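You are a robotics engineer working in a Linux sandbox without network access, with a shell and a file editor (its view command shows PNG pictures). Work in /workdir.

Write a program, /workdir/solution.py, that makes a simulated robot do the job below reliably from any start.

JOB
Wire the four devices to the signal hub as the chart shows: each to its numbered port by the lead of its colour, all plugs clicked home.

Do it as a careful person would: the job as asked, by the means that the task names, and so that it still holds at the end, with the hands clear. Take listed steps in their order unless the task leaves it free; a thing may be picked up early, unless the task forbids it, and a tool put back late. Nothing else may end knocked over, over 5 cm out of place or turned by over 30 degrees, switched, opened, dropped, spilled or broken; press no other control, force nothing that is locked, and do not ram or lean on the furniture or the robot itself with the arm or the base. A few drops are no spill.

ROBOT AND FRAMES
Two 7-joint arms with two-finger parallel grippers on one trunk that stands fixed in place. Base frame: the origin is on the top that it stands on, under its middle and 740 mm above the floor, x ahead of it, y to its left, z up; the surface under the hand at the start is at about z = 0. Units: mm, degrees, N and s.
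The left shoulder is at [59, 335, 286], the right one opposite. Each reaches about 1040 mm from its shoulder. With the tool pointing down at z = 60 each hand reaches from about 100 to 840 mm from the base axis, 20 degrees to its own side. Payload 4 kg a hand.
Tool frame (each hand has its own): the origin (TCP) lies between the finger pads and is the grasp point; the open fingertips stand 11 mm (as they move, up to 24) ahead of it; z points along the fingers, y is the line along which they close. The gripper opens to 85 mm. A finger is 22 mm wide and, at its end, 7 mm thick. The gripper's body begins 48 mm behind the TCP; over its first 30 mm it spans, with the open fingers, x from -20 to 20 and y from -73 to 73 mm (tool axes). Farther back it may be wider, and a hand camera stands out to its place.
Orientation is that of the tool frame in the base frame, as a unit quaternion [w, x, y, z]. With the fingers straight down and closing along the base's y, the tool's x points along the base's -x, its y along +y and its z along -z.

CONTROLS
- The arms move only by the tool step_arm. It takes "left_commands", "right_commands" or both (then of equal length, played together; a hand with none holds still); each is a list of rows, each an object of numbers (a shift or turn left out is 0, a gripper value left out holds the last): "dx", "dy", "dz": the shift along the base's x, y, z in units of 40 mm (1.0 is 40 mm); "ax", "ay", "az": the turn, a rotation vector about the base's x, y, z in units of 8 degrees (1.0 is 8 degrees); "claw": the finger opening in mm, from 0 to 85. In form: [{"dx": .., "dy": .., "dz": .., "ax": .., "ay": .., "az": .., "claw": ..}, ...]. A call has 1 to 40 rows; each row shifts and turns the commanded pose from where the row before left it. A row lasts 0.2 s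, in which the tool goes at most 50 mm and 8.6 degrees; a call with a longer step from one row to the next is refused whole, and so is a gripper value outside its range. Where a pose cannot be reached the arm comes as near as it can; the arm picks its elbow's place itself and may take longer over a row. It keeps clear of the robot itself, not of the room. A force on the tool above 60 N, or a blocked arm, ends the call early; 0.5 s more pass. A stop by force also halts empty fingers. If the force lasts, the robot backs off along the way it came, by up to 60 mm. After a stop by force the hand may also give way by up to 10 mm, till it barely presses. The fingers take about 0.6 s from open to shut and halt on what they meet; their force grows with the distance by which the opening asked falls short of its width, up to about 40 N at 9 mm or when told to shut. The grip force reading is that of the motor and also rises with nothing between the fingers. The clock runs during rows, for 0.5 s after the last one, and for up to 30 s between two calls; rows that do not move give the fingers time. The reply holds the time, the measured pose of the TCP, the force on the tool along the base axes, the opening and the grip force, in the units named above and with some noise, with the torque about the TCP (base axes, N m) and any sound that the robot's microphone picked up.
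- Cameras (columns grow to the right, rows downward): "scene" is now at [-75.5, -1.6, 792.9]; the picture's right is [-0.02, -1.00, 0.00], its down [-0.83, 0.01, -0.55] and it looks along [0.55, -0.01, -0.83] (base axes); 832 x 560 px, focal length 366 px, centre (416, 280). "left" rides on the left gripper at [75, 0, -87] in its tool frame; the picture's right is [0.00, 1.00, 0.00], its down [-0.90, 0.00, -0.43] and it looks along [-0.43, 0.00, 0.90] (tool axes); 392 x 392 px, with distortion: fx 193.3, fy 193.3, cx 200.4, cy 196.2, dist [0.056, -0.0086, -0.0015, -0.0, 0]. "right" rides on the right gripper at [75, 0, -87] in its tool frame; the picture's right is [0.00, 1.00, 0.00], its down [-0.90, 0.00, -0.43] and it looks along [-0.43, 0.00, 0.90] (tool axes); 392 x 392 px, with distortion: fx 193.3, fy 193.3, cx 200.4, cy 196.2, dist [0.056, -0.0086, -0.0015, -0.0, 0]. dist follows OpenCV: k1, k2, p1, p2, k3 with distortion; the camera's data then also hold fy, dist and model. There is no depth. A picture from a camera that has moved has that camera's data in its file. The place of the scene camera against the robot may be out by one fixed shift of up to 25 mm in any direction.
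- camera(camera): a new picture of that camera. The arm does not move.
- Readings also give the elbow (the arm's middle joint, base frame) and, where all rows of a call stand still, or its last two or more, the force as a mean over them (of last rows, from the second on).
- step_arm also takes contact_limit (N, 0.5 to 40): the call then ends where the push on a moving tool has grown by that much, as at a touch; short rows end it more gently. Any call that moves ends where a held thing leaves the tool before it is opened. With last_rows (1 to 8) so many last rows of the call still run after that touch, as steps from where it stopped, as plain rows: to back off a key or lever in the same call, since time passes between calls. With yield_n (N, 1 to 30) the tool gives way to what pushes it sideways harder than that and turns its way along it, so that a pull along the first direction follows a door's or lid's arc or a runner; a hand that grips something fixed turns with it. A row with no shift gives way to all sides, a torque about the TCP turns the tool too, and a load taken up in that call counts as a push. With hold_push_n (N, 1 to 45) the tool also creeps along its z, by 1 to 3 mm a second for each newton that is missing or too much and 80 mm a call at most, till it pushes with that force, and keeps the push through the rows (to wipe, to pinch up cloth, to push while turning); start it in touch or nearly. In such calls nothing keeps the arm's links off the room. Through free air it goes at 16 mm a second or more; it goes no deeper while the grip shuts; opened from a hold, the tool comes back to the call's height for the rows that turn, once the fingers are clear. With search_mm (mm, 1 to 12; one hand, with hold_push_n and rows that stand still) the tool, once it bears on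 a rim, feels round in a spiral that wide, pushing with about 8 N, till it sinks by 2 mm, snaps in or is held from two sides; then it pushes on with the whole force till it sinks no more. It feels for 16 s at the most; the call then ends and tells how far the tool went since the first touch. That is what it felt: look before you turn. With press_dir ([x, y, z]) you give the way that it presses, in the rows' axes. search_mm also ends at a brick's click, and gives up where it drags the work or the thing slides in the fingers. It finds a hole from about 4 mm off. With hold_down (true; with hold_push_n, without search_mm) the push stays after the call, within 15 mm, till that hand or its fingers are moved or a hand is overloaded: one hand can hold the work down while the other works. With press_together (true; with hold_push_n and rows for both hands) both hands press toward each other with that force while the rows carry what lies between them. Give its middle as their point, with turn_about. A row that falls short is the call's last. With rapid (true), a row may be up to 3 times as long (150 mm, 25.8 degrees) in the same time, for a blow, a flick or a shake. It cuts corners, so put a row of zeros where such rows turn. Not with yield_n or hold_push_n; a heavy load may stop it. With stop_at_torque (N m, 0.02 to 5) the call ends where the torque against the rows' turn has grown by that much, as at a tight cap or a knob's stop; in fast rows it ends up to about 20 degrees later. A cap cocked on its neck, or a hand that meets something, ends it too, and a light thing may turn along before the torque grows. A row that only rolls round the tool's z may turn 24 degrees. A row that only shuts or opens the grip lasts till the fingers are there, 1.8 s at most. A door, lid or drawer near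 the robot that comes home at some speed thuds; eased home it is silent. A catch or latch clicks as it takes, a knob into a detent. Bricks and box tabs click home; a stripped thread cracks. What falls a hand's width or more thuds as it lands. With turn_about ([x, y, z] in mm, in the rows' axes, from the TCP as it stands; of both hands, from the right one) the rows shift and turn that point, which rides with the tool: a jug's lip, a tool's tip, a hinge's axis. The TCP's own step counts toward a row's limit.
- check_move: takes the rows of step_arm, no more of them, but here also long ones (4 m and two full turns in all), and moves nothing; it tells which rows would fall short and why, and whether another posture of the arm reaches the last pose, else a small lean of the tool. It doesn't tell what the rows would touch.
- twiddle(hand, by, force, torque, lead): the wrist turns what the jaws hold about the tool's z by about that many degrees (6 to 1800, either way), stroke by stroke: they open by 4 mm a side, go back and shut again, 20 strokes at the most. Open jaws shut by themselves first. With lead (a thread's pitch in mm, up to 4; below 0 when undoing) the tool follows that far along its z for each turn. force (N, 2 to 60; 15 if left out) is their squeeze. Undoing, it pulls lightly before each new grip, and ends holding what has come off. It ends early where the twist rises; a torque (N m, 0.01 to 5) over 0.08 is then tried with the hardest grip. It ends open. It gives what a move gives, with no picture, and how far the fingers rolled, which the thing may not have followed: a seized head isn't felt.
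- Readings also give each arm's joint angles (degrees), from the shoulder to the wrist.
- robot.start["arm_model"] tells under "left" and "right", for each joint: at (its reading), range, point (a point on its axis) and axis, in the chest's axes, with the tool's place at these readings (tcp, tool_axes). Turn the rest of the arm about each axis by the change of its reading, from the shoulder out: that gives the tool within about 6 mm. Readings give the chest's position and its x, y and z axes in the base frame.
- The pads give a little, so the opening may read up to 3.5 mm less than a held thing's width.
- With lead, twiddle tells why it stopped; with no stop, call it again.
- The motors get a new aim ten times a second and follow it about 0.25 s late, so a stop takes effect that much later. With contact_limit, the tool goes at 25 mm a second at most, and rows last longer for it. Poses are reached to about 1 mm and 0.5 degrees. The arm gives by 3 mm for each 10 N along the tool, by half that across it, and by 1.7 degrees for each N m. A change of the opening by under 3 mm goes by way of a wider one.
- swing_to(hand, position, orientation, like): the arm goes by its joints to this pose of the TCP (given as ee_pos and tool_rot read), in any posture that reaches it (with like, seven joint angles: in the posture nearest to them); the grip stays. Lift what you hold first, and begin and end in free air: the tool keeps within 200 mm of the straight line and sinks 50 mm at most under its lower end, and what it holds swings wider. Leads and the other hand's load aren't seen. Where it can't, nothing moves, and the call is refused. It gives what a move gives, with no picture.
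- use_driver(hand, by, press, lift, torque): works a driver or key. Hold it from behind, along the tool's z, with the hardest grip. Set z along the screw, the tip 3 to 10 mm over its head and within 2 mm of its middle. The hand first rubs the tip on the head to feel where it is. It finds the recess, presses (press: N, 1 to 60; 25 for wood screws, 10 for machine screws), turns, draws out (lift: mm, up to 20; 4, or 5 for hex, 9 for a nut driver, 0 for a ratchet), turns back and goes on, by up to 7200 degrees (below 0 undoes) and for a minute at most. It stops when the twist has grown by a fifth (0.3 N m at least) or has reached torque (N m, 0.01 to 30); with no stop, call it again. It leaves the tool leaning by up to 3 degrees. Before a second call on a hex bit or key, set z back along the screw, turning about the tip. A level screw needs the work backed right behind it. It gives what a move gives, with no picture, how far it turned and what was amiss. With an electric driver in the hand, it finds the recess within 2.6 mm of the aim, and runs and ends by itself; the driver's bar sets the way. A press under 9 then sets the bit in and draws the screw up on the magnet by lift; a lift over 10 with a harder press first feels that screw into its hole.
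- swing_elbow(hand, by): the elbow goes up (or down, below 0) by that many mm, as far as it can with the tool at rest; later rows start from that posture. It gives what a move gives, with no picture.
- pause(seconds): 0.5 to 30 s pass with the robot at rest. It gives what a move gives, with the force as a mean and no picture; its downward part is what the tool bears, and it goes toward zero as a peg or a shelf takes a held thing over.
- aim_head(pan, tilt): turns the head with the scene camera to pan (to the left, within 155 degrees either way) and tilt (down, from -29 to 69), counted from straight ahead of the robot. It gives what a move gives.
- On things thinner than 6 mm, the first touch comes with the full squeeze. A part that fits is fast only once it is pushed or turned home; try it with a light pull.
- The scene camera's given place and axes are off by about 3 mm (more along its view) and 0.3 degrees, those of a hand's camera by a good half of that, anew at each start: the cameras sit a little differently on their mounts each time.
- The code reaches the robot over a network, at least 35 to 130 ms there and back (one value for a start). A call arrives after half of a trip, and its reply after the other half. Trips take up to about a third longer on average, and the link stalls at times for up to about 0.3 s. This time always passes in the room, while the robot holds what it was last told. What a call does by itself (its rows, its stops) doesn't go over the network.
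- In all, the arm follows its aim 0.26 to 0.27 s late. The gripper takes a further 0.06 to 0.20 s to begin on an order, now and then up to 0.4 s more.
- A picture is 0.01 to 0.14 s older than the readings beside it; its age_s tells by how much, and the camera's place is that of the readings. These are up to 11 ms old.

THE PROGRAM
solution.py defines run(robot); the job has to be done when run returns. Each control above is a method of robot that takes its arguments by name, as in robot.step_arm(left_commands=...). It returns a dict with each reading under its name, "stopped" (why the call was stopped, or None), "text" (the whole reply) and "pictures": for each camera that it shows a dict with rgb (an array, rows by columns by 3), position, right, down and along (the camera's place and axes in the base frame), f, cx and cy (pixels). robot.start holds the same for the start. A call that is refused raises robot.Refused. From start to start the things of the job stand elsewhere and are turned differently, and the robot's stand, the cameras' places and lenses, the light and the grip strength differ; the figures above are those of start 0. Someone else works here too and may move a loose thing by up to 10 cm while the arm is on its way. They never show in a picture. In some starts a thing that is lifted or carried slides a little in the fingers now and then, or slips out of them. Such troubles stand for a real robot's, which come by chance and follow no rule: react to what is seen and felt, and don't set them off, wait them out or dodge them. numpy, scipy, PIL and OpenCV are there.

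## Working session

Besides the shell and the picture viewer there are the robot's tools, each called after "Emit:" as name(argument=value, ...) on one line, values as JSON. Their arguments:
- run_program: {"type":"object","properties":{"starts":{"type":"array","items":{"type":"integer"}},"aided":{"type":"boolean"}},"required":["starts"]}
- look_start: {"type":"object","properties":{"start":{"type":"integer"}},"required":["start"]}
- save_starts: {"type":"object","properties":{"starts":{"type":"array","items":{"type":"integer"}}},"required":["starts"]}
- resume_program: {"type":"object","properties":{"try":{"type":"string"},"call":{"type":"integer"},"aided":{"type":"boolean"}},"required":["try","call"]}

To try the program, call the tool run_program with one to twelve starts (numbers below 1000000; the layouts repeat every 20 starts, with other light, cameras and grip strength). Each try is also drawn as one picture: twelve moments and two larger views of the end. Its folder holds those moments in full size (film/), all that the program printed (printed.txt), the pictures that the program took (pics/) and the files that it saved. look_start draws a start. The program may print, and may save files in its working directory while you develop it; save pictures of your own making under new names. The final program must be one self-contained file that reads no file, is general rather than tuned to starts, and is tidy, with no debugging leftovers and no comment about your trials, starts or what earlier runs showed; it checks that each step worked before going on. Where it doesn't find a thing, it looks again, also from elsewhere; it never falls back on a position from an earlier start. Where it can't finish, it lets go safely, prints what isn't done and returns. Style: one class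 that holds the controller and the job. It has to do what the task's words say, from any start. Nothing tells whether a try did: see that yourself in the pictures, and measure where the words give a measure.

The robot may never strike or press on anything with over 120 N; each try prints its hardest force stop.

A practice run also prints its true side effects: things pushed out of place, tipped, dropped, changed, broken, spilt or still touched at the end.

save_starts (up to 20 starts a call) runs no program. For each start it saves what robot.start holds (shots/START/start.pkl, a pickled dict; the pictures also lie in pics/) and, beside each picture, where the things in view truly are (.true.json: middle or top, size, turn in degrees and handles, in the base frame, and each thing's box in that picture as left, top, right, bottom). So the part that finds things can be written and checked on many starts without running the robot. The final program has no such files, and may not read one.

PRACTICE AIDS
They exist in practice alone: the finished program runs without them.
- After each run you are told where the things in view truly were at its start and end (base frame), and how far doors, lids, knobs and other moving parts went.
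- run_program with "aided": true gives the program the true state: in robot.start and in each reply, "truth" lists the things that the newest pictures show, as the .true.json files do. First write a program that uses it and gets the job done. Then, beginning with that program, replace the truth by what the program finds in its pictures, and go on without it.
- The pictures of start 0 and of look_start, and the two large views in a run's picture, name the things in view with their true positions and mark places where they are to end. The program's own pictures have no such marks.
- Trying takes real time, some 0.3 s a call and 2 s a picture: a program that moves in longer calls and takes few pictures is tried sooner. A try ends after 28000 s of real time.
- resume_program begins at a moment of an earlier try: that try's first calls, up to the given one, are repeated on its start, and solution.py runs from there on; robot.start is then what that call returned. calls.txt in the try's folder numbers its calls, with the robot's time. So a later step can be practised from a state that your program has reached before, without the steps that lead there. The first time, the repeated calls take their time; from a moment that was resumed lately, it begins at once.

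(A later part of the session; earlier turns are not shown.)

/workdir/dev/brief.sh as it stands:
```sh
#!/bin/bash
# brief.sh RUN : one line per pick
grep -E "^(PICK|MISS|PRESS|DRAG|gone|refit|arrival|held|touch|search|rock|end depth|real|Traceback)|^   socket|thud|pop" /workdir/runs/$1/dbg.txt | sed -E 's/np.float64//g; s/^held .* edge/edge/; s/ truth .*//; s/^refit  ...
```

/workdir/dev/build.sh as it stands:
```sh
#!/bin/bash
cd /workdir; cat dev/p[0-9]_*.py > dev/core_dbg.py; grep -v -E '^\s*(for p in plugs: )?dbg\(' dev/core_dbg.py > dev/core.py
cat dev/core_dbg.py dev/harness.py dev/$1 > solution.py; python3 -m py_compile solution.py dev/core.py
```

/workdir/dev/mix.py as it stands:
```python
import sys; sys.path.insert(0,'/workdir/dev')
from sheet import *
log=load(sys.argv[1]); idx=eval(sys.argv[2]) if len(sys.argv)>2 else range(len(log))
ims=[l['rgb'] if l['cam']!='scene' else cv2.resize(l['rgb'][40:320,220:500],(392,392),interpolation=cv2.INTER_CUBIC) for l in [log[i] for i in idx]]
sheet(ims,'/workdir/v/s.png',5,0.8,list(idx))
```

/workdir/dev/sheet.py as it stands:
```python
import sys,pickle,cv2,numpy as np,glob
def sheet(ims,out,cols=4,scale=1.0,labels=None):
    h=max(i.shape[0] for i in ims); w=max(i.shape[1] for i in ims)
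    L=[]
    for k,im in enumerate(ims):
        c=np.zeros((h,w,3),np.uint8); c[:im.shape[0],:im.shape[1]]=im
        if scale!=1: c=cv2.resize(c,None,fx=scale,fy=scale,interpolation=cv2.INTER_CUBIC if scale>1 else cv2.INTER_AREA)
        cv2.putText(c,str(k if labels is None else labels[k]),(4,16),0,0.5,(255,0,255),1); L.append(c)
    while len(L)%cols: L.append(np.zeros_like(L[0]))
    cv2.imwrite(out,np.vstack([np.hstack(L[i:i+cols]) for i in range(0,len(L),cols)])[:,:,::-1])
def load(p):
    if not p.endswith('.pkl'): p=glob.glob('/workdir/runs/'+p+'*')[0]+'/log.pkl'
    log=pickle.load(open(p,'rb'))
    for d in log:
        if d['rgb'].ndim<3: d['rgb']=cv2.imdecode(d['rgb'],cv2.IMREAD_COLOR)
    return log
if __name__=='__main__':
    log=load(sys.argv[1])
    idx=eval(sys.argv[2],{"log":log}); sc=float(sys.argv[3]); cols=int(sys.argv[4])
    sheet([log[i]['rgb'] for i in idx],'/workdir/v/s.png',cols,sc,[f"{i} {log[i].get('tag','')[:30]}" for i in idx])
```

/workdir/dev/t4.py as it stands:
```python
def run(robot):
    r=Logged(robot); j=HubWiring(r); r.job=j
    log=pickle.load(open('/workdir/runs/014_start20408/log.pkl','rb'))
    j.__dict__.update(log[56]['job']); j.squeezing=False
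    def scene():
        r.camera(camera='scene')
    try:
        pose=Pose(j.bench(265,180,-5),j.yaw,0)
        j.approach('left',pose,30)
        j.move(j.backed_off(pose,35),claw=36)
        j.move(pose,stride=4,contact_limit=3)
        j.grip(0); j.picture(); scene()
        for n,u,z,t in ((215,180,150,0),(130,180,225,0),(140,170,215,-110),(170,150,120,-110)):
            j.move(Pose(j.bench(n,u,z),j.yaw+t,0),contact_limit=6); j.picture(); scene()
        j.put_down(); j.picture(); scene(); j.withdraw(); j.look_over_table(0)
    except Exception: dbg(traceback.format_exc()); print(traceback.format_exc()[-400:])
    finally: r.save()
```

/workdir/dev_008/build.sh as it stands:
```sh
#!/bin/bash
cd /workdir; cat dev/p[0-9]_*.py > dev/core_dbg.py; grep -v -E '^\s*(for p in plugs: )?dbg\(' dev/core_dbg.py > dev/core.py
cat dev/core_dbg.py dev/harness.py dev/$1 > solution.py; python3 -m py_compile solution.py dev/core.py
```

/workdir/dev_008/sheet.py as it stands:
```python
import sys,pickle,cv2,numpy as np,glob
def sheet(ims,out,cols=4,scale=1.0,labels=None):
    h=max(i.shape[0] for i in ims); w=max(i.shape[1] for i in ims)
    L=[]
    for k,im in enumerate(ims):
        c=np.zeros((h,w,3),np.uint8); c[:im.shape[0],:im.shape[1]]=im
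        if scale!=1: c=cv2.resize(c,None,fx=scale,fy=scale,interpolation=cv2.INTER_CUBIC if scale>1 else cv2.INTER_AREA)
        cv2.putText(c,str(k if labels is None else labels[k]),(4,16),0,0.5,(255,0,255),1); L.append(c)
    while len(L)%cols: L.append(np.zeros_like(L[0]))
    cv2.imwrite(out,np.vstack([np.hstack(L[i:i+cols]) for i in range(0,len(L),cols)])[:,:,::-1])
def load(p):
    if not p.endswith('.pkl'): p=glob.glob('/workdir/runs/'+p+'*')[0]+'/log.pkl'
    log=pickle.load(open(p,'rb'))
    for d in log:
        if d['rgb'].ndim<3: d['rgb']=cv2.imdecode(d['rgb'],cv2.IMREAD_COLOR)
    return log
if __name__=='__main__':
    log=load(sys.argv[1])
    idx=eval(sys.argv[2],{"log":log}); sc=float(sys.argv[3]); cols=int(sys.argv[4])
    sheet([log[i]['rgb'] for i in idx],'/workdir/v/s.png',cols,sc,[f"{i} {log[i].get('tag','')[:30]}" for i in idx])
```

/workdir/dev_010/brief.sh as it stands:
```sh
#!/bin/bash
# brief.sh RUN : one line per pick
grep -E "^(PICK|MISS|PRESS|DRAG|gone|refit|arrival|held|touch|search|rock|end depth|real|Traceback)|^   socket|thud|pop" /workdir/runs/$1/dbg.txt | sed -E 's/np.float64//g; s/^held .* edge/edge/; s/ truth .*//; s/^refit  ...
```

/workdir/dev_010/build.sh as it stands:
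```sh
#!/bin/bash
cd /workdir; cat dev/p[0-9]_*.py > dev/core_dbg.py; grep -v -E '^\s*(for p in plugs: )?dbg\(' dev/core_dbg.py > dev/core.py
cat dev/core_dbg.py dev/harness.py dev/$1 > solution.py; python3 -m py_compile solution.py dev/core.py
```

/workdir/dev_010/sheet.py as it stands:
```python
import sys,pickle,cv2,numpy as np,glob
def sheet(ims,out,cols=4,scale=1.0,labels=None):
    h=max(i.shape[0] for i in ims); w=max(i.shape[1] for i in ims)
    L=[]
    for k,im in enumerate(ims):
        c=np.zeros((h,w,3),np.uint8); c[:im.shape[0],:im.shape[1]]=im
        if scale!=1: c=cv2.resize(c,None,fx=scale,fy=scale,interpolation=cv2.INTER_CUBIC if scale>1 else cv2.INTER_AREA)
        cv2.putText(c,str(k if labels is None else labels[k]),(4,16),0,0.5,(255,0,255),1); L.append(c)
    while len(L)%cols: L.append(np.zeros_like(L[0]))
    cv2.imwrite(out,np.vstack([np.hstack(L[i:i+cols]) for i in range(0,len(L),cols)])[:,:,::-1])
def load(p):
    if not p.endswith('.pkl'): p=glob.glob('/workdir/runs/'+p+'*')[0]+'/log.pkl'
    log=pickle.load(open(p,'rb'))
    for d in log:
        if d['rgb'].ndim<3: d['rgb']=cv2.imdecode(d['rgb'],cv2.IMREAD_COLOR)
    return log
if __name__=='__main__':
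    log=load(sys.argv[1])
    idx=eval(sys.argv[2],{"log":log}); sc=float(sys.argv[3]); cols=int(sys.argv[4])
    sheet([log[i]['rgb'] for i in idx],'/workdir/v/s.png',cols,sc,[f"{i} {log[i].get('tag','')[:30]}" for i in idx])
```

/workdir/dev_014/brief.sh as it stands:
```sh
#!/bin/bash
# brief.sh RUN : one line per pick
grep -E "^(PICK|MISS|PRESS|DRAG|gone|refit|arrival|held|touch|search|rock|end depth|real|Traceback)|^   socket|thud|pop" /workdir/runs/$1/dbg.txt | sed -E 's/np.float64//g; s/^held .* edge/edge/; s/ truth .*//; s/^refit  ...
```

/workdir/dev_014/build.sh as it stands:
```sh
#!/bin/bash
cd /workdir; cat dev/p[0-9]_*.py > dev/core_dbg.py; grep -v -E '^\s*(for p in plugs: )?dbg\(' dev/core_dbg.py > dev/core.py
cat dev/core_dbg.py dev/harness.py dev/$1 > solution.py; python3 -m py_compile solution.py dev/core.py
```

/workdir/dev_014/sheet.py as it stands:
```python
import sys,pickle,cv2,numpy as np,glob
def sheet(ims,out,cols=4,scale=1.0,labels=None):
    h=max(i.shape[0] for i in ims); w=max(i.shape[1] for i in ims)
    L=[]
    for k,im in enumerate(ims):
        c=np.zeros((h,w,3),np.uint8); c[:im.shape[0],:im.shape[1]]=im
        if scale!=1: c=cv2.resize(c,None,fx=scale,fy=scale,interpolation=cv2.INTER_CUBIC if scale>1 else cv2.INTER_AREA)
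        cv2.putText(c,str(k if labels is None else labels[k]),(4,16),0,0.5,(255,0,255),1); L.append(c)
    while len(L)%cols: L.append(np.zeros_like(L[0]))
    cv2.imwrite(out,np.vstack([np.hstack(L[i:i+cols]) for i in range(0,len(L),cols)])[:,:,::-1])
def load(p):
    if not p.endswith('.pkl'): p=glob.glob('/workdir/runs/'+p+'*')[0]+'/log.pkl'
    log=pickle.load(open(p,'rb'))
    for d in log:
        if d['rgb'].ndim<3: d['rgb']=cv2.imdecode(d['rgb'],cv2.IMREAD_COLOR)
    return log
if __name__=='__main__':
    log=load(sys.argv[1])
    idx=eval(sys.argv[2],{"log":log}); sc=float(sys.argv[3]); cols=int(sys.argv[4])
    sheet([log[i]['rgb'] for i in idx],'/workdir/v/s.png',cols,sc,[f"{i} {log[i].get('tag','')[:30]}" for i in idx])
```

View /workdir/v/s.png

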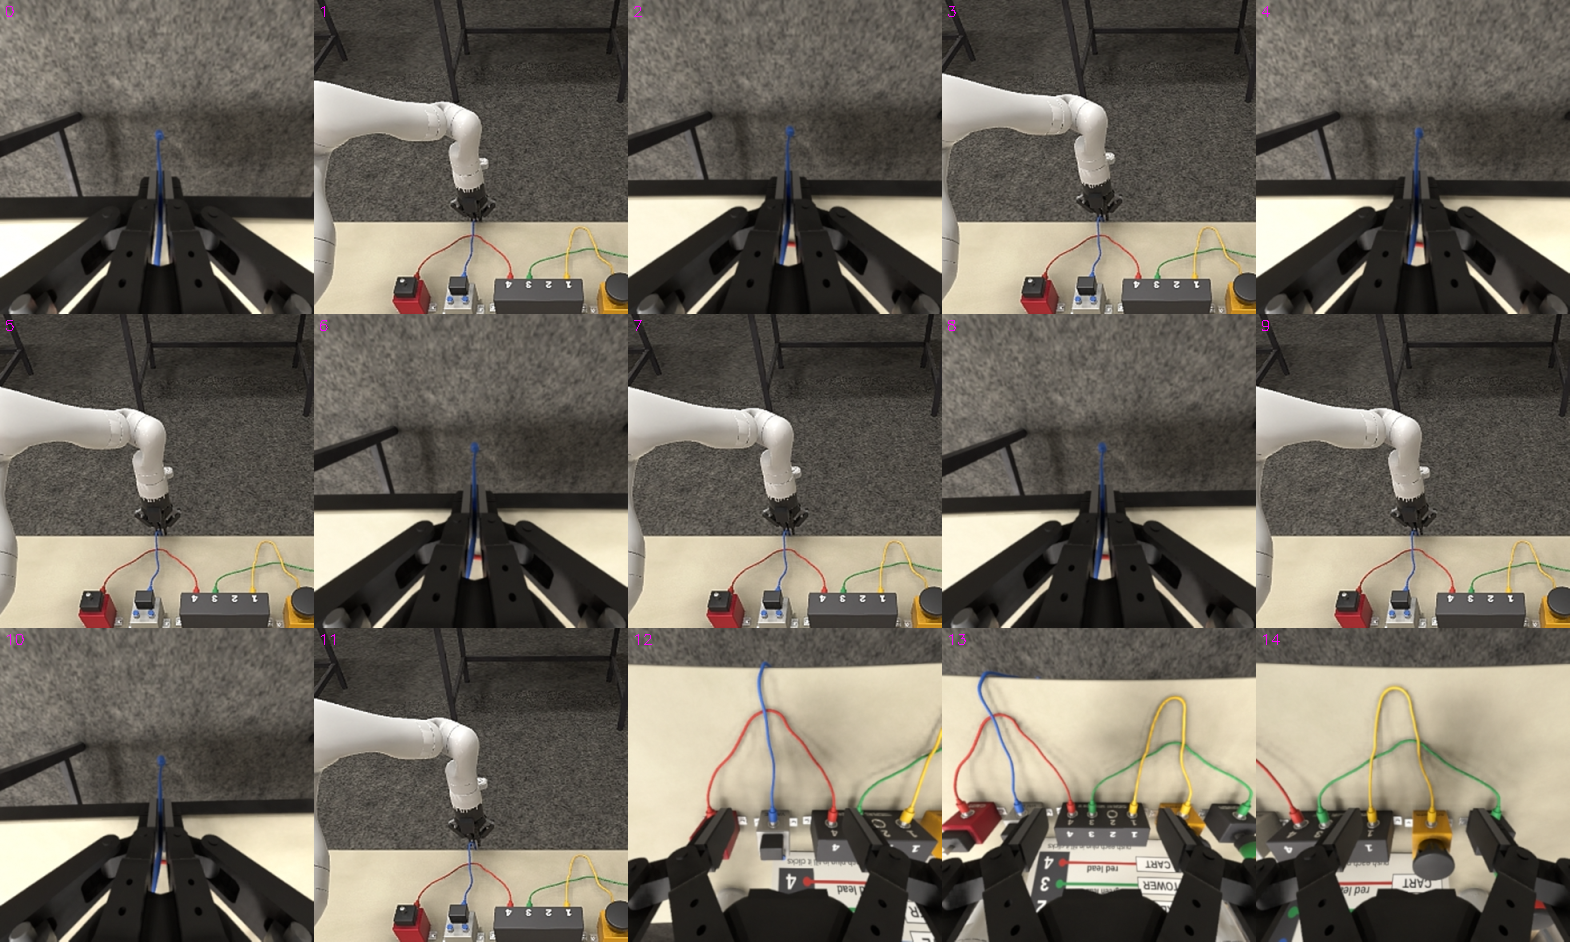

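```bash
cd /workdir; sed -i 's/((215,180,150,0),/((265,180,45,0),(215,180,150,0),/' dev/t4.py; dev/build.sh t4.py
```

```text
(no output)
```

Emit:
resume_program(try="014_start20408", call=203)

```text
start 20408: the program ran to its end; ended at 514 s after 32 calls; force stops 0; side effects: none; picture: runs/017_start20408/film.png
truly, at the start (base frame, mm): yellow lead middle [548.0, -118.0, 3.0]; yellow plug middle [549.0, 13.0, 8.0], turned 166.0 degrees; yellow plug middle [590.0, 2.0, 8.0], turned 166.0 degrees; green lead middle [448.0, -276.0, 3.0]; green plug middle [468.0, -148.0, 8.0], turned -20.0 degrees; green plug middle [508.0, -161.0, 8.0], turned -19.0 degrees; blue lead middle [587.0, 276.0, 3.0]; blue plug middle [573.0, 148.0, 8.0], turned 3.0 degrees; blue plug middle [615.0, 150.0, 8.0], turned 2.0 degrees; red lead middle [486.0, 268.0, 3.0]; red plug middle [434.0, 150.0, 8.0], turned 166.0 degrees; red plug middle [474.0, 140.0, 8.0], turned -15.0 degrees; wiring chart middle [168.0, -17.0, 133.0], turned 89.0 degrees
truly, at the end (base frame, mm): yellow lead middle [536.0, -121.0, 21.0]; yellow plug middle [415.0, -180.0, 46.0], turned -107.0 degrees; yellow plug middle [415.0, -68.0, 46.0], turned 103.0 degrees; green lead middle [503.0, -138.0, 26.0]; green plug middle [415.0, -300.0, 45.0], turned -92.0 degrees; green plug middle [415.0, 22.0, 45.0], turned 92.0 degrees; blue lead middle [552.0, 207.0, 34.0]; blue plug middle [570.0, 202.0, 8.0], turned 65.0 degrees; red lead middle [527.0, 182.0, 24.0]; red plug middle [415.0, 68.0, 45.0], turned 88.0 degrees; wiring chart middle [168.0, -17.0, 133.0], turned 89.0 degrees
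```

```bash
cd /workdir; grep -v pic runs/017_start20408/dbg.txt | cut -c1-150; python3 dev/mix.py 017_start20408 "range(2,17)"
```

```text
  #1 t463 step_ l go/approach p[264, 181, 65] q[-2, 61, -37, 62, 35, 67, -34] F[-0.2, 0.3, -0.5] g44.6  
  #2 t464 step_ l  p[265, 180, 30] q[-2, 64, -37, 63, 37, 64, -35] F[-0.1, -0.3, -0.3] g36.4  
  #3 t467 step_ l  p[265, 179, -5] q[-1, 67, -36, 64, 38, 60, -36] F[-0.6, -0.3, 0.3] g36.4  
  #4 t468 step_ l grip p[265, 179, -5] q[-1, 67, -36, 64, 38, 60, -36] F[0.1, -0.2, -0.8] g3.3  
  #7 t472 step_ l  p[265, 179, 44] q[-2, 62, -37, 63, 36, 65, -34] F[-0.1, -0.4, 0.4] g3.3  
  #10 t478 step_ l  p[217, 180, 151] q[-4, 50, -41, 69, 32, 72, -36] F[-0.1, 1.0, 0.3] g3.3  
  #13 t483 step_ l  p[130, 180, 226] q[-9, 36, -46, 82, 26, 73, -39] F[-0.3, 0.8, -0.8] g3.3  
  #16 t487 step_ l  p[140, 171, 214] q[-16, 50, -72, 80, 47, 82, 55] F[0.5, -0.3, -1.0] g3.3  
  #19 t492 step_ l  p[170, 151, 120] q[-11, 59, -65, 80, 54, 75, 53] F[0.5, 0.3, 0.6] g3.3  
  #22 t499 step_ l nudge/put_down p[170, 150, 31] q[-10, 66, -60, 84, 60, 66, 50] F[-0.4, -0.2, 0.8] g3.3  stopped in row 25 (left hand): CONTACT l
  #25 t500 step_ l grip/withdraw p[170, 150, 30] q[-10, 66, -60, 84, 60, 66, 50] F[-0.4, -0.3, 0.7] g28.0  
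  #26 t507 step_ l withdraw p[170, 151, 170] q[-11, 55, -66, 76, 50, 79, 56] F[0.2, -0.1, -0.2] g28.0  
  #27 t511 step_ l go/look_over_table p[132, 148, 192] q[-4, 42, -44, 80, 27, 72, -42] F[-0.3, -0.4, -0.5] g85.1  
  #29 t512 step_ l go/look_over_table p[161, 0, 228] q[19, 54, -41, 44, 27, 95, -46] F[0.9, 0.2, 0.5] g85.1  
  #31 t514 step_ l go/look_over_table p[133, -150, 192] q[38, 65, -35, 24, 29, 97, -52] F[0.3, -0.4, -0.1] g85.1  
real 133 cpu 0
```

View /workdir/v/s.png

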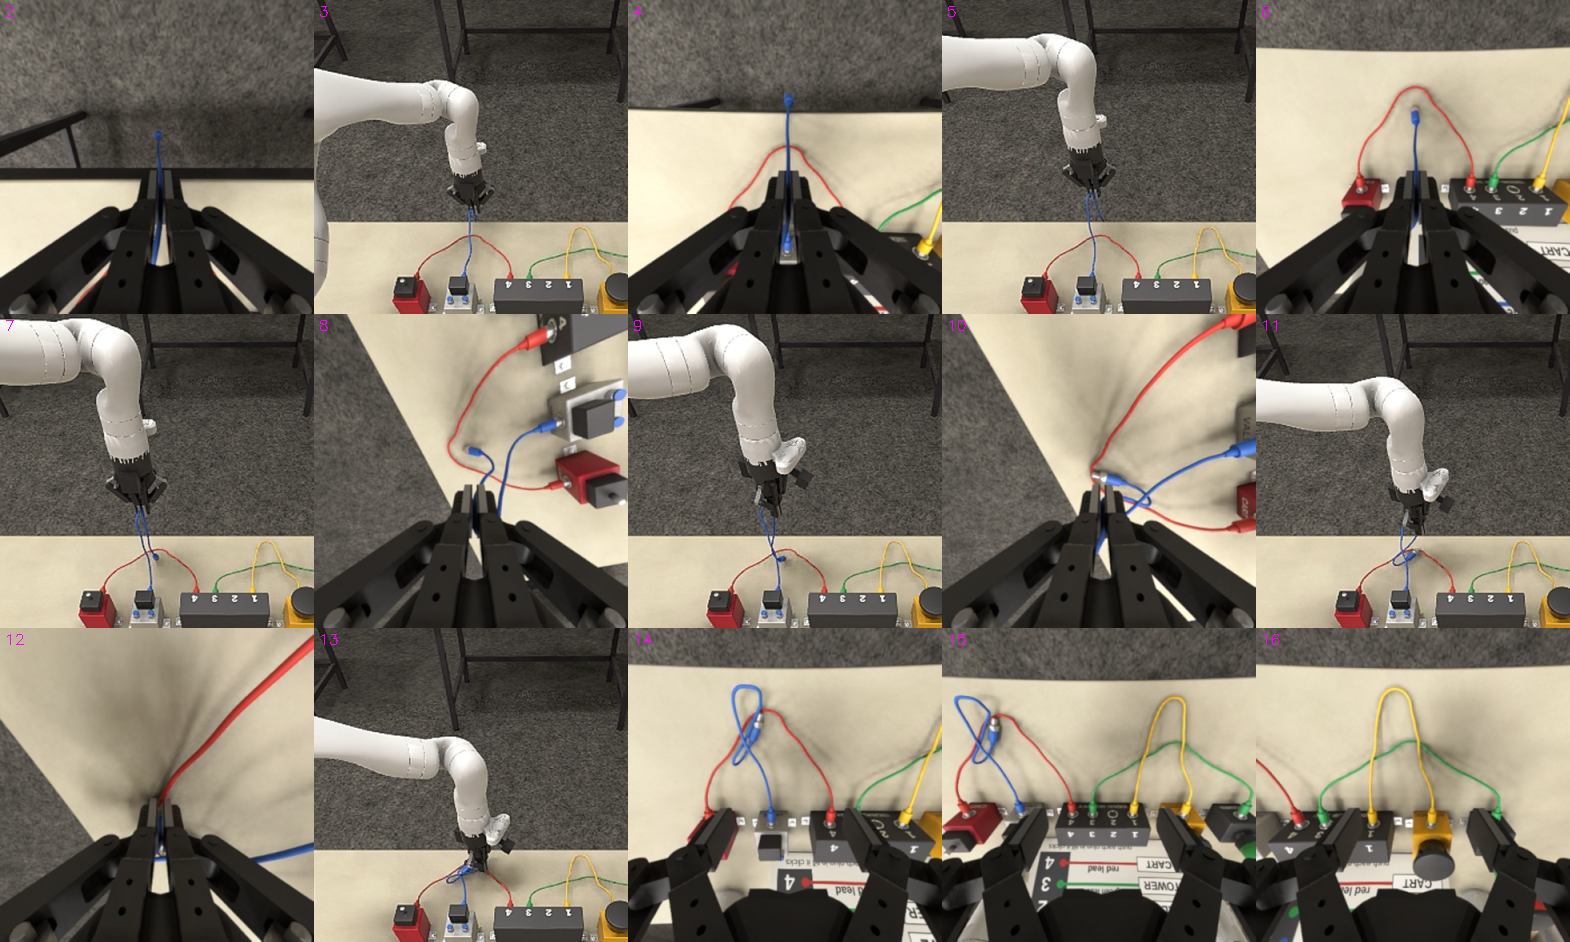

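```bash
cd /workdir; python3 - <<'E'
s=open('dev/t4.py').read()
import re
s=re.sub(r'for n,u,z,t in \(.*\):','for n,u,z,t in ((265,180,45,0),(215,180,170,0),(130,180,226,0),(110,50,200,-60),(205,150,60,-90)):',s)
open('dev/t4.py','w').write(s)
E
dev/build.sh t4.py
```

```text
(no output)
```

Emit:
resume_program(try="014_start20408", call=203)

```text
start 20408: the program ran to its end; ended at 518 s after 32 calls; force stops 0; side effects: none; picture: runs/018_start20408/film.png
truly, at the start (base frame, mm): yellow lead middle [548.0, -118.0, 3.0]; yellow plug middle [549.0, 13.0, 8.0], turned 166.0 degrees; yellow plug middle [590.0, 2.0, 8.0], turned 166.0 degrees; green lead middle [448.0, -276.0, 3.0]; green plug middle [468.0, -148.0, 8.0], turned -20.0 degrees; green plug middle [508.0, -161.0, 8.0], turned -19.0 degrees; blue lead middle [587.0, 276.0, 3.0]; blue plug middle [573.0, 148.0, 8.0], turned 3.0 degrees; blue plug middle [615.0, 150.0, 8.0], turned 2.0 degrees; red lead middle [486.0, 268.0, 3.0]; red plug middle [434.0, 150.0, 8.0], turned 166.0 degrees; red plug middle [474.0, 140.0, 8.0], turned -15.0 degrees; wiring chart middle [168.0, -17.0, 133.0], turned 89.0 degrees
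truly, at the end (base frame, mm): yellow lead middle [536.0, -121.0, 21.0]; yellow plug middle [415.0, -180.0, 46.0], turned -107.0 degrees; yellow plug middle [415.0, -68.0, 46.0], turned 103.0 degrees; green lead middle [503.0, -138.0, 26.0]; green plug middle [415.0, -300.0, 45.0], turned -92.0 degrees; green plug middle [415.0, 22.0, 45.0], turned 92.0 degrees; blue lead middle [562.0, 202.0, 17.0]; red lead middle [527.0, 182.0, 25.0]; red plug middle [415.0, 68.0, 46.0], turned 85.0 degrees; wiring chart middle [168.0, -17.0, 133.0], turned 89.0 degrees
```

```bash
cd /workdir; grep -v pic runs/018_start20408/dbg.txt | cut -c1-150 | sed -n 5,12p; python3 dev/mix.py 018_start20408 "range(7,17)"
```

```text
  #7 t472 step_ l  p[264, 180, 45] q[-2, 63, -38, 63, 37, 65, -35] F[-0.1, -0.4, 0.4] g3.3  
  #10 t478 step_ l  p[216, 180, 170] q[-4, 49, -42, 68, 31, 74, -36] F[-0.3, 1.0, 0.1] g3.3  
  #13 t484 step_ l  p[131, 179, 227] q[-9, 37, -46, 82, 26, 73, -39] F[-0.3, 0.8, -0.8] g3.3  
  #16 t490 step_ l  p[109, 50, 197] q[3, 47, -58, 77, 40, 76, -1] F[0.4, -0.3, -1.2] g3.3  
  #19 t499 step_ l  p[205, 151, 60] q[-8, 64, -57, 75, 54, 69, 38] F[0.5, 0.0, 0.6] g3.3  
  #22 t502 step_ l nudge/put_down p[205, 150, 29] q[-7, 66, -56, 76, 55, 66, 36] F[0.2, -0.9, 2.3] g3.3  
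  #25 t504 step_ l grip/withdraw p[205, 150, 28] q[-7, 66, -55, 76, 56, 66, 36] F[0.5, 0.2, -0.3] g27.9  
  #26 t510 step_ l withdraw p[205, 151, 170] q[-8, 56, -62, 68, 48, 81, 42] F[0.5, -0.9, -0.5] g27.9  
```

View /workdir/v/s.png

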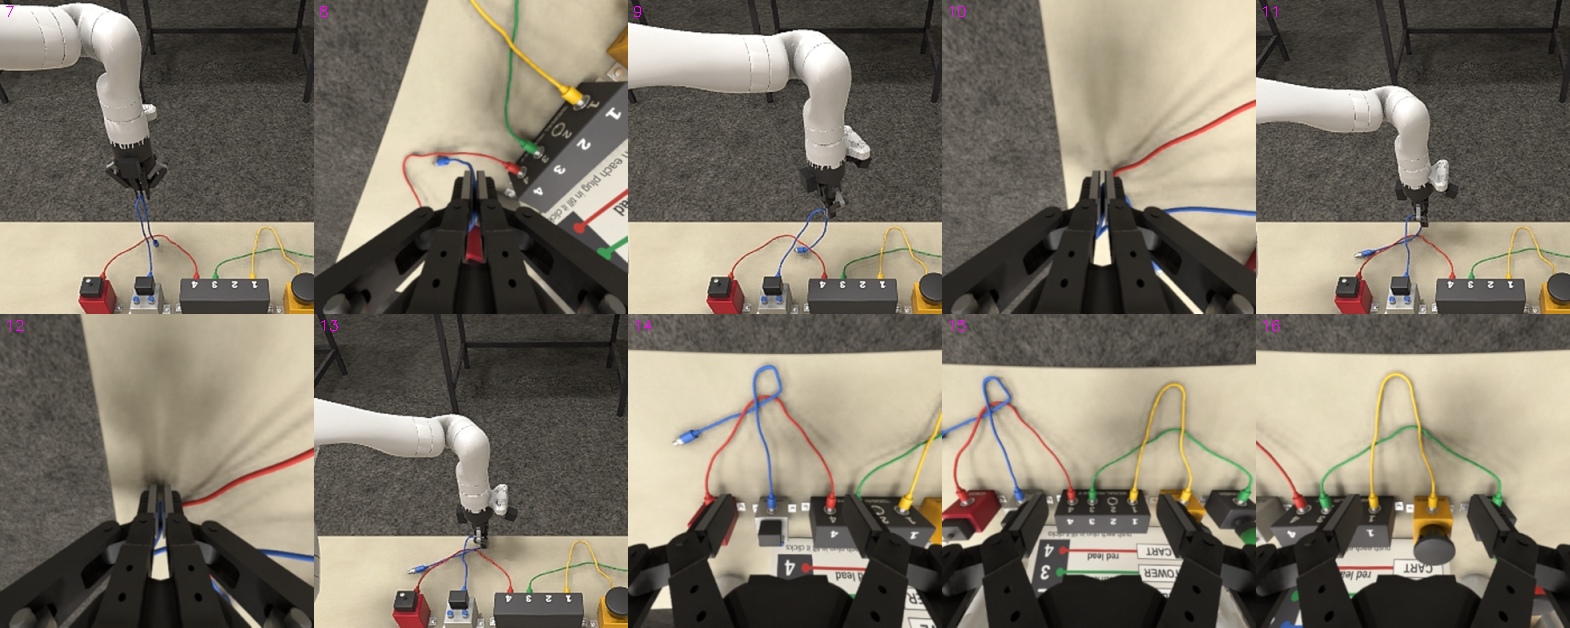

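```bash
cd /workdir; python3 - <<'E'
s=open('dev/t4.py').read()
import re
s=re.sub(r'for n,u,z,t in \(.*\):','for n,u,z,t in ((265,180,45,0),(215,180,170,0),(125,165,235,0),(140,270,150,-50),(160,320,50,-80)):',s)
open('dev/t4.py','w').write(s)
E
dev/build.sh t4.py
```

```text
(no output)
```

Emit:
resume_program(try="014_start20408", call=203)

```text
start 20408: the program ran to its end; ended at 514 s after 32 calls; force stops 0; side effects: none; picture: runs/019_start20408/film.png
truly, at the start (base frame, mm): yellow lead middle [548.0, -118.0, 3.0]; yellow plug middle [549.0, 13.0, 8.0], turned 166.0 degrees; yellow plug middle [590.0, 2.0, 8.0], turned 166.0 degrees; green lead middle [448.0, -276.0, 3.0]; green plug middle [468.0, -148.0, 8.0], turned -20.0 degrees; green plug middle [508.0, -161.0, 8.0], turned -19.0 degrees; blue lead middle [587.0, 276.0, 3.0]; blue plug middle [573.0, 148.0, 8.0], turned 3.0 degrees; blue plug middle [615.0, 150.0, 8.0], turned 2.0 degrees; red lead middle [486.0, 268.0, 3.0]; red plug middle [434.0, 150.0, 8.0], turned 166.0 degrees; red plug middle [474.0, 140.0, 8.0], turned -15.0 degrees; wiring chart middle [168.0, -17.0, 133.0], turned 89.0 degrees
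truly, at the end (base frame, mm): yellow lead middle [536.0, -121.0, 21.0]; yellow plug middle [415.0, -180.0, 46.0], turned -107.0 degrees; yellow plug middle [415.0, -68.0, 46.0], turned 103.0 degrees; green lead middle [503.0, -138.0, 26.0]; green plug middle [415.0, -300.0, 45.0], turned -92.0 degrees; green plug middle [415.0, 22.0, 45.0], turned 92.0 degrees; blue lead middle [528.0, 256.0, 25.0]; blue plug middle [549.0, 139.0, 9.0], turned 175.0 degrees; red lead middle [526.0, 181.0, 23.0]; red plug middle [415.0, 68.0, 46.0], turned 84.0 degrees; wiring chart middle [168.0, -17.0, 133.0], turned 89.0 degrees
```

```bash
cd /workdir; grep -v pic runs/019_start20408/dbg.txt | cut -c1-150 | sed -n 5,12p; python3 dev/mix.py 019_start20408 "range(7,17)"
```

```text
  #7 t472 step_ l  p[264, 180, 45] q[-2, 63, -38, 63, 37, 65, -35] F[-0.1, -0.4, 0.4] g3.3  
  #10 t478 step_ l  p[217, 180, 170] q[-4, 49, -42, 68, 32, 74, -36] F[-0.3, 1.0, 0.1] g3.3  
  #13 t484 step_ l  p[126, 165, 237] q[-7, 36, -46, 81, 26, 74, -41] F[-0.4, 0.9, -1.3] g3.3  
  #16 t490 step_ l  p[140, 270, 148] q[-25, 46, -56, 92, 41, 65, 9] F[0.5, -0.6, -0.7] g3.3  
  #19 t496 step_ l  p[159, 320, 49] q[-30, 58, -56, 93, 55, 60, 36] F[0.4, 0.0, 0.4] g3.3  
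  #22 t499 step_ l nudge/put_down p[160, 321, 30] q[-29, 60, -54, 94, 56, 58, 36] F[-0.3, 0.1, 1.5] g3.3  stopped in row 7 (left hand): CONTACT li
  #25 t500 step_ l grip/withdraw p[160, 321, 30] q[-29, 60, -54, 94, 56, 58, 36] F[-0.4, -0.3, 0.7] g28.0  
  #26 t507 step_ l withdraw p[160, 321, 170] q[-32, 49, -63, 86, 44, 72, 44] F[0.5, -0.9, -0.5] g28.0  
```

View /workdir/v/s.png

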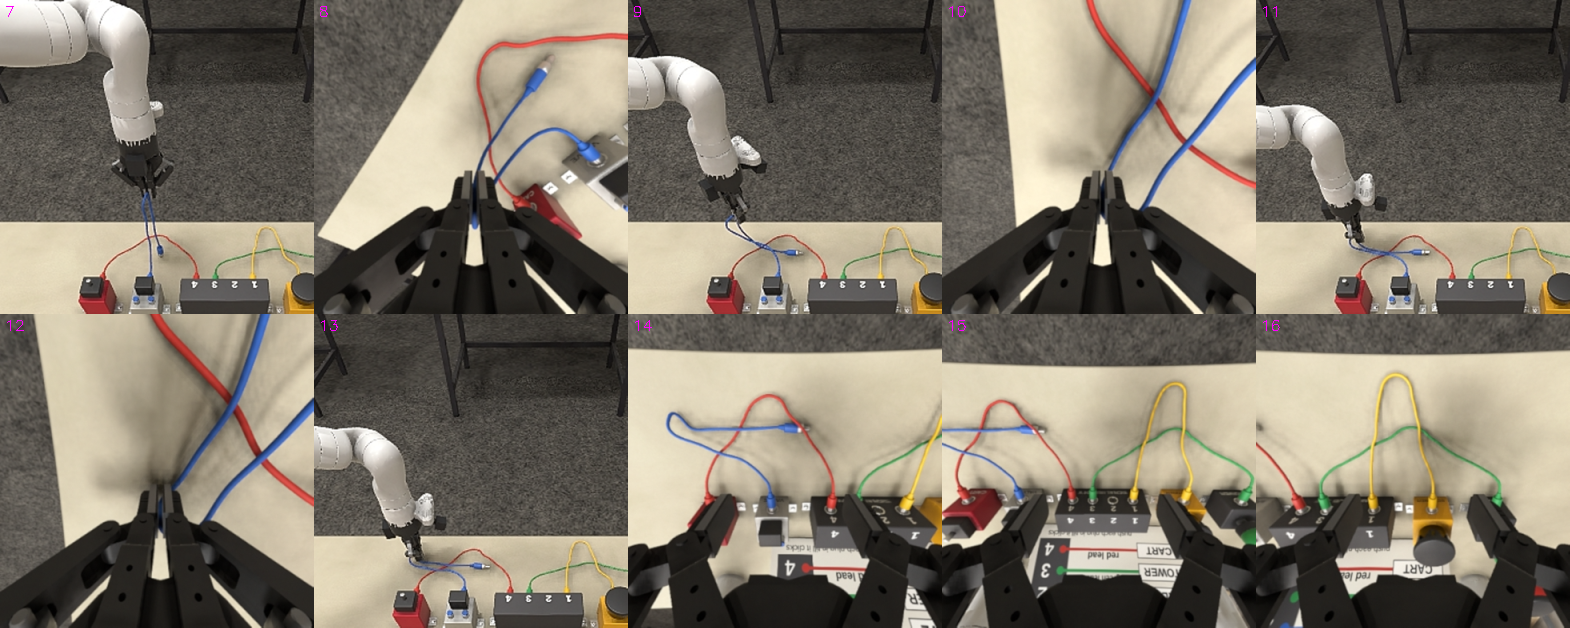

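```bash
cd /workdir/dev; ./brief.sh 014_start20805 | cut -c1-210; grep -E "cable gap" ../runs/014_start20805/dbg.txt | tr '\n' ' '; echo; grep -n -E "^(PICK|DRAG)|pic [0-9]+\] #[0-9]+ look_again" ../runs/014_start20805/dbg.txt | cut -c1-60 | tr '\n' ';' | sed -E 's/ +/ /g; s/[0-9]+: ?//g; s/look_again.handle//g'
```

```text
PICK green [134. -22. 8.] to 6 [ 23. -300. 45.] 1.1 right 20 0 32|refit 0.91 [ 1. -0.7 0. ] 0 None|arrival 1.1|edge -0.25|touch 7.9|end 12.8 True
PICK yellow [ 164. -112. 8.] to 7 [ 22. -180. 45.] 4.3 right 20 0 25|refit 0.92 [ 1. -1.4 0. ] 0 None|arrival 1.2|edge 1.25|touch 7.6|end 12.3 True
PICK green [175. -37. 8.] to 2 [22. 23. 45.] 1.1 right 20 0 32|refit 0.92 [ 0.9 -0.4 0. ] 0 None|arrival 2.3|edge 0.0|touch 6.4|end 12.0 True
PICK yellow [ 205. -127. 8.] to 0 [ 22. -68. 45.] 0.5 right 20 0 32|refit 0.92 [ 1.1 -1.3 0. ] 0 None|arrival 0.6|edge 2.25|touch 7.8|end 12.9 True
PICK red [ 53. 141. 8.] to None [96. 99. 8.] 7.8 right 20 -7 32|refit 0.86 [ 1.7 -1.5 0. ] 0 None|arrival 1.5
PICK blue [172. 81. 8.] to 4 [ 22. 180. 45.] 9.8 right 14 0 32|refit 0.93 [-0.8 0.3 0. ] 0 None|arrival 1.8|edge -1.5|touch 7.6|end 12.6 True
PICK blue [214. 80. 8.] to 1 [ 22. -23. 45.] 11.7 right 14 -7 32|refit 0.94 [-0.3 -0.2 0. ] 0 None|arrival 1.8|edge -1.5|touch 7.1|end 12.7 True
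PICK red [ 92. 105. 8.] to 5 [ 23. 295. 45.] 12.4 right 14 0 47.5|refit 0.91 [-0.7 -0.1 0. ] 0 None|arrival 1.3|MISS
PICK red [ 92. 105. 8.] to 5 [ 23. 295. 45.] 14.0 right 14 0 47.5|refit 0.91 [-0.7 -0.2 0. ] 0 None|arrival 0.7|MISS
PICK red [122. 123. 8.] to 3 [22. 68. 45.] 12.8 right 14 0 25|refit 0.8 [-0.8 0.5 0. ] 0 None|arrival 0.9|edge 5.5|touch 6.3|end 11.6 True
PICK red [32. 83. 8.] to 5 [ 23. 295. 45.] 3.3 right 20 7 32|refit 0.9 [-0.4 -0.8 0. ] 0 None|arrival 25.5|MISS
PICK red [31. 81. 8.] to 5 [ 23. 295. 45.] 7.2 right 20 7 32|refit 0.9 [-0.4 -0.4 0. ] 0 None|arrival 25.1|MISS
DRAG red right [ 76. 103. 24.] (np.int64(66), 0, 0.0) [80. -0. 0.] 11.1
PICK red [ 78. 150. 8.] to 5 [ 23. 295. 45.] 2.4 right 14 7 25|refit 0.93 [ 0.5 -0.3 0. ] 0 None|arrival 1.0|edge 0.0|touch 7.7|end 12.8 True
s5 1.5|s3 -1.75|s7 1.5|s0 0.75|s6 1.0|s2 0.5|s4 -0.25|s1 0.75
real 968 cpu 80|
cable gap 3.3 
PICK green [134. -22. 8.] to 6 [ 23. -300. 45.] 1.1 ;[pic 14] #36  ;PICK yellow [ 164. -112. 8.] to 7 [ 22. -180. 45.];[pic 19] #55  ;PICK green [175. -37. 8.] to 2 [22. 23. 45.] 1.1 right;[pic 24] #75  ;PICK yellow [ 205. -127. 8.] to 0 [ 22. -68. 45.] 0.;[pic 29] #96  ;PICK red [ 53. 141. 8.] to None [96. 99. 8.] 7.8 righ;[pic 34] #115  ;PICK blue [172. 81. 8.] to 4 [ 22. 180. 45.] 9.8 rig;[pic 38] #131  ;PICK blue [214. 80. 8.] to 1 [ 22. -23. 45.] 11.7 ri;[pic 43] #151  ;PICK red [ 92. 105. 8.] to 5 [ 23. 295. 45.] 12.4 rig;[pic 48] #172  ;PICK red [ 92. 105. 8.] to 5 [ 23. 295. 45.] 14.0 rig;[pic 52] #186  ;PICK red [122. 123. 8.] to 3 [22. 68. 45.] 12.8 right ;[pic 56] #200  ;PICK red [32. 83. 8.] to 5 [ 23. 295. 45.] 3.3 right 2;[pic 61] #221  ;PICK red [31. 81. 8.] to 5 [ 23. 295. 45.] 7.2 right 2;[pic 65] #234  ;DRAG red right [ 76. 103. 24.] (np.int64(66), 0, 0.0) [;PICK red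 [ 78. 150. 8.] to 5 [ 23. 295. 45.] 2.4 righ;[pic 72] #261  ;
```

```bash
cd /workdir/dev; ./brief.sh 014_start20614 | cut -c1-210; grep -E "cable gap" ../runs/014_start20614/dbg.txt | tr '\n' ' '; echo; grep -n -E "^(PICK|DRAG)|pic [0-9]+\] #[0-9]+ look_again" ../runs/014_start20614/dbg.txt | cut -c1-60 | tr '\n' ';' | sed -E 's/ +/ /g; s/[0-9]+: ?//g; s/look_again.handle//g'
```

```text
PICK green [99. -4. 8.] to 6 [ 22. -300. 45.] 1.7 left 20 0 32|refit 0.91 [-0.6 -0.5 0. ] 0 None|arrival 1.6|edge 0.25|touch 2.6|search 12.8|end 12.8 True
PICK green [ 136. -156. 8.] to 2 [22. 22. 45.] 5.0 left 20 0 32|refit 0.91 [-0.1 -1.3 0. ] 0 None|arrival 1.2|edge 0.0|touch 7.7|end 12.8 True
PICK yellow [ 170. -190. 8.] to 7 [ 22. -180. 45.] 4.0 right 20 0 32|refit 0.9 [ 0.3 -0.3 0. ] 0 None|arrival 1.2|edge 1.5|touch 3.5|search 13.7|end 13.7 True
PICK yellow [ 195. -101. 8.] to 0 [ 22. -67. 45.] 1.2 right 20 -7 32|refit 0.89 [-0.1 0.5 0. ] 0 None|arrival 1.4|edge 1.25|touch 8.4|end 14.8 True
PICK red [ 75. 119. 8.] to None [75. 84. 8.] 5.7 left 20 0 32|refit 0.92 [-0.2 0.5 0. ] 0 None|arrival 2.4
PICK red [74. 84. 8.] to 3 [22. 67. 45.] 8.1 left 20 0 32|refit 0.92 [-0.4 0.1 0. ] 0 None|arrival 2.6|edge 0.5|touch 7.6|rock 4 True|end 14.2 True
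DRAG blue left [152. 227. 24.] (np.int64(66), 0, 0.0) [ -0. -115. 0.] 10.5
PICK blue [175. 65. 8.] to 5 [ 22. 180. 45.] 3.5 left 20 0 32|refit 0.92 [-0.8 -1. 0. ] 0 None|arrival 1.3|edge 3.0|touch 9.3|rock 4 False|rock 4 True|end 15.9 True
PICK blue [246. 141. 8.] to 1 [ 22. -22. 45.] 5.7 left 20 -7 32|refit 0.92 [-0.4 0.1 0. ] 0 None|arrival 0.7|edge 1.25|touch 8.7|end 16.0 True
DRAG red left [47. 84. 25.] (np.int64(6), 10, 0.0) [80. -0. 0.] 12.4
DRAG red left [79. 74. 24.] (np.int64(336), 0, 0.0) [80. 0. 0.] 14.7
DRAG red left [79. 82. 24.] (np.int64(342), 0, 0.0) [80. 0. 0.] 17.9
PICK red [28. 58. 8.] to 4 [ 21. 295. 45.] 5.8 left 14 -7 32|refit 0.78 [-4.2 0.2 0. ] 0 None|arrival 2.3|MISS
PICK red [28. 59. 8.] to 4 [ 21. 295. 45.] 8.8 left 14 -7 32|refit 0.73 [-4.5 -0.8 0. ] 0 None|arrival 1.9|MISS
PICK red [29. 61. 8.] to 4 [ 21. 295. 45.] 19.8 left 14 -7 32|refit 0.74 [ 0.3 -0.1 0. ] 0 None|arrival 1.6|MISS
DRAG red left [79. 94. 24.] (np.int64(342), 0, 0.0) [80. -0. 0.] 20.6
DRAG red left [ 71. 100. 24.] (np.int64(348), 0, 0.0) [80. -0. 0.] 23.9
PICK red [ 36. 117. 8.] to 4 [ 21. 295. 45.] 3.0 left 14 -7 25|refit 0.93 [-0.2 -0.3 0. ] 0 None|arrival 1.0|edge 1.0|touch 7.2|rock 4 False|rock 4 True|end 14.1 True
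s4 0.75|s3 -4.75|s7 1.25|s0 1.0|s6 -0.5|s2 1.0|s5 -0.25|s1 0.5
PRESS red 3|arrival 2.2|rock 4 False|rock 4 False|rock 4 False|rock -16 False|rock -4 False
s4 0.75|s3 -0.25|s7 1.75|s0 1.5|s6 -0.25|s2 1.25|s5 0.25|s1 0.5
real 1299 cpu 87|
cable gap 3.3 cable gap 3.5 cable gap 3.4 cable gap 4.2 cable gap 0.0 cable gap 3.6 
PICK green [99. -4. 8.] to 6 [ 22. -300. 45.] 1.7 lef;[pic 14] #38  ;PICK green [ 136. -156. 8.] to 2 [22. 22. 45.] 5.0 le;[pic 19] #58  ;PICK yellow [ 170. -190. 8.] to 7 [ 22. -180. 45.];[pic 24] #81  ;PICK yellow [ 195. -101. 8.] to 0 [ 22. -67. 45.] 1.;[pic 29] #102  ;PICK red [ 75. 119. 8.] to None [75. 84. 8.] 5.7 left;[pic 34] #124  ;PICK red [74. 84. 8.] to 3 [22. 67. 45.] 8.1 left 20 0 ;[pic 38] #141  ;DRAG blue left [152. 227. 24.] (np.int64(66), 0, 0.0) [;PICK blue [175. 65. 8.] to 5 [ 22. 180. 45.] 3.5 lef;[pic 46] #178  ;PICK blue [246. 141. 8.] to 1 [ 22. -22. 45.] 5.7 lef;[pic 51] #199  ;DRAG red left [47. 84. 25.] (np.int64(6), 10, 0.0) [80. ;DRAG red left [79. 74. 24.] (np.int64(336), 0, 0.0) [80.;DRAG red left [79. 82. 24.] (np.int64(342), 0, 0.0) [80.;PICK red [28. 58. 8.] to 4 [ 21. 295. 45.] 5.8 left 14;[pic 65] #265  ;PICK red [28. 59. 8.] to 4 [ 21. 295. 45.] 8.8 left 14;[pic 69] #279  ;PICK red [29. 61. 8.] to 4 [ 21. 295. 45.] 19.8 left 1;[pic 73] #294  ;DRAG red left [79. 94. 24.] (np.int64(342), 0, 0.0) [80.;DRAG red left [ 71. 100. 24.] (np.int64(348), 0, 0.0) [;PICK red [ 36. 117. 8.] to 4 [ 21. 295. 45.] 3.0 left;[pic 83] #339  ;
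```

```bash
cd /workdir; python3 - <<'E'
import sys; sys.path.insert(0,'/workdir/dev')
from sheet import *
a=load('014_start20805'); b=load('014_start20614')
def c(l,i): return l[i]['rgb'][:290]
ia=[31,35,45,48,53,58,61,69]; ib=[31,35,40,43,48,53,65,80]
sheet([c(a,i) for i in ia]+[c(b,i) for i in ib],'/workdir/v/s.png',4,1.0,ia+ib)
print([(i,np.round(a[i]['job']['origin'] is not None)) for i in ia][:0])
E
```

```text
[]
```

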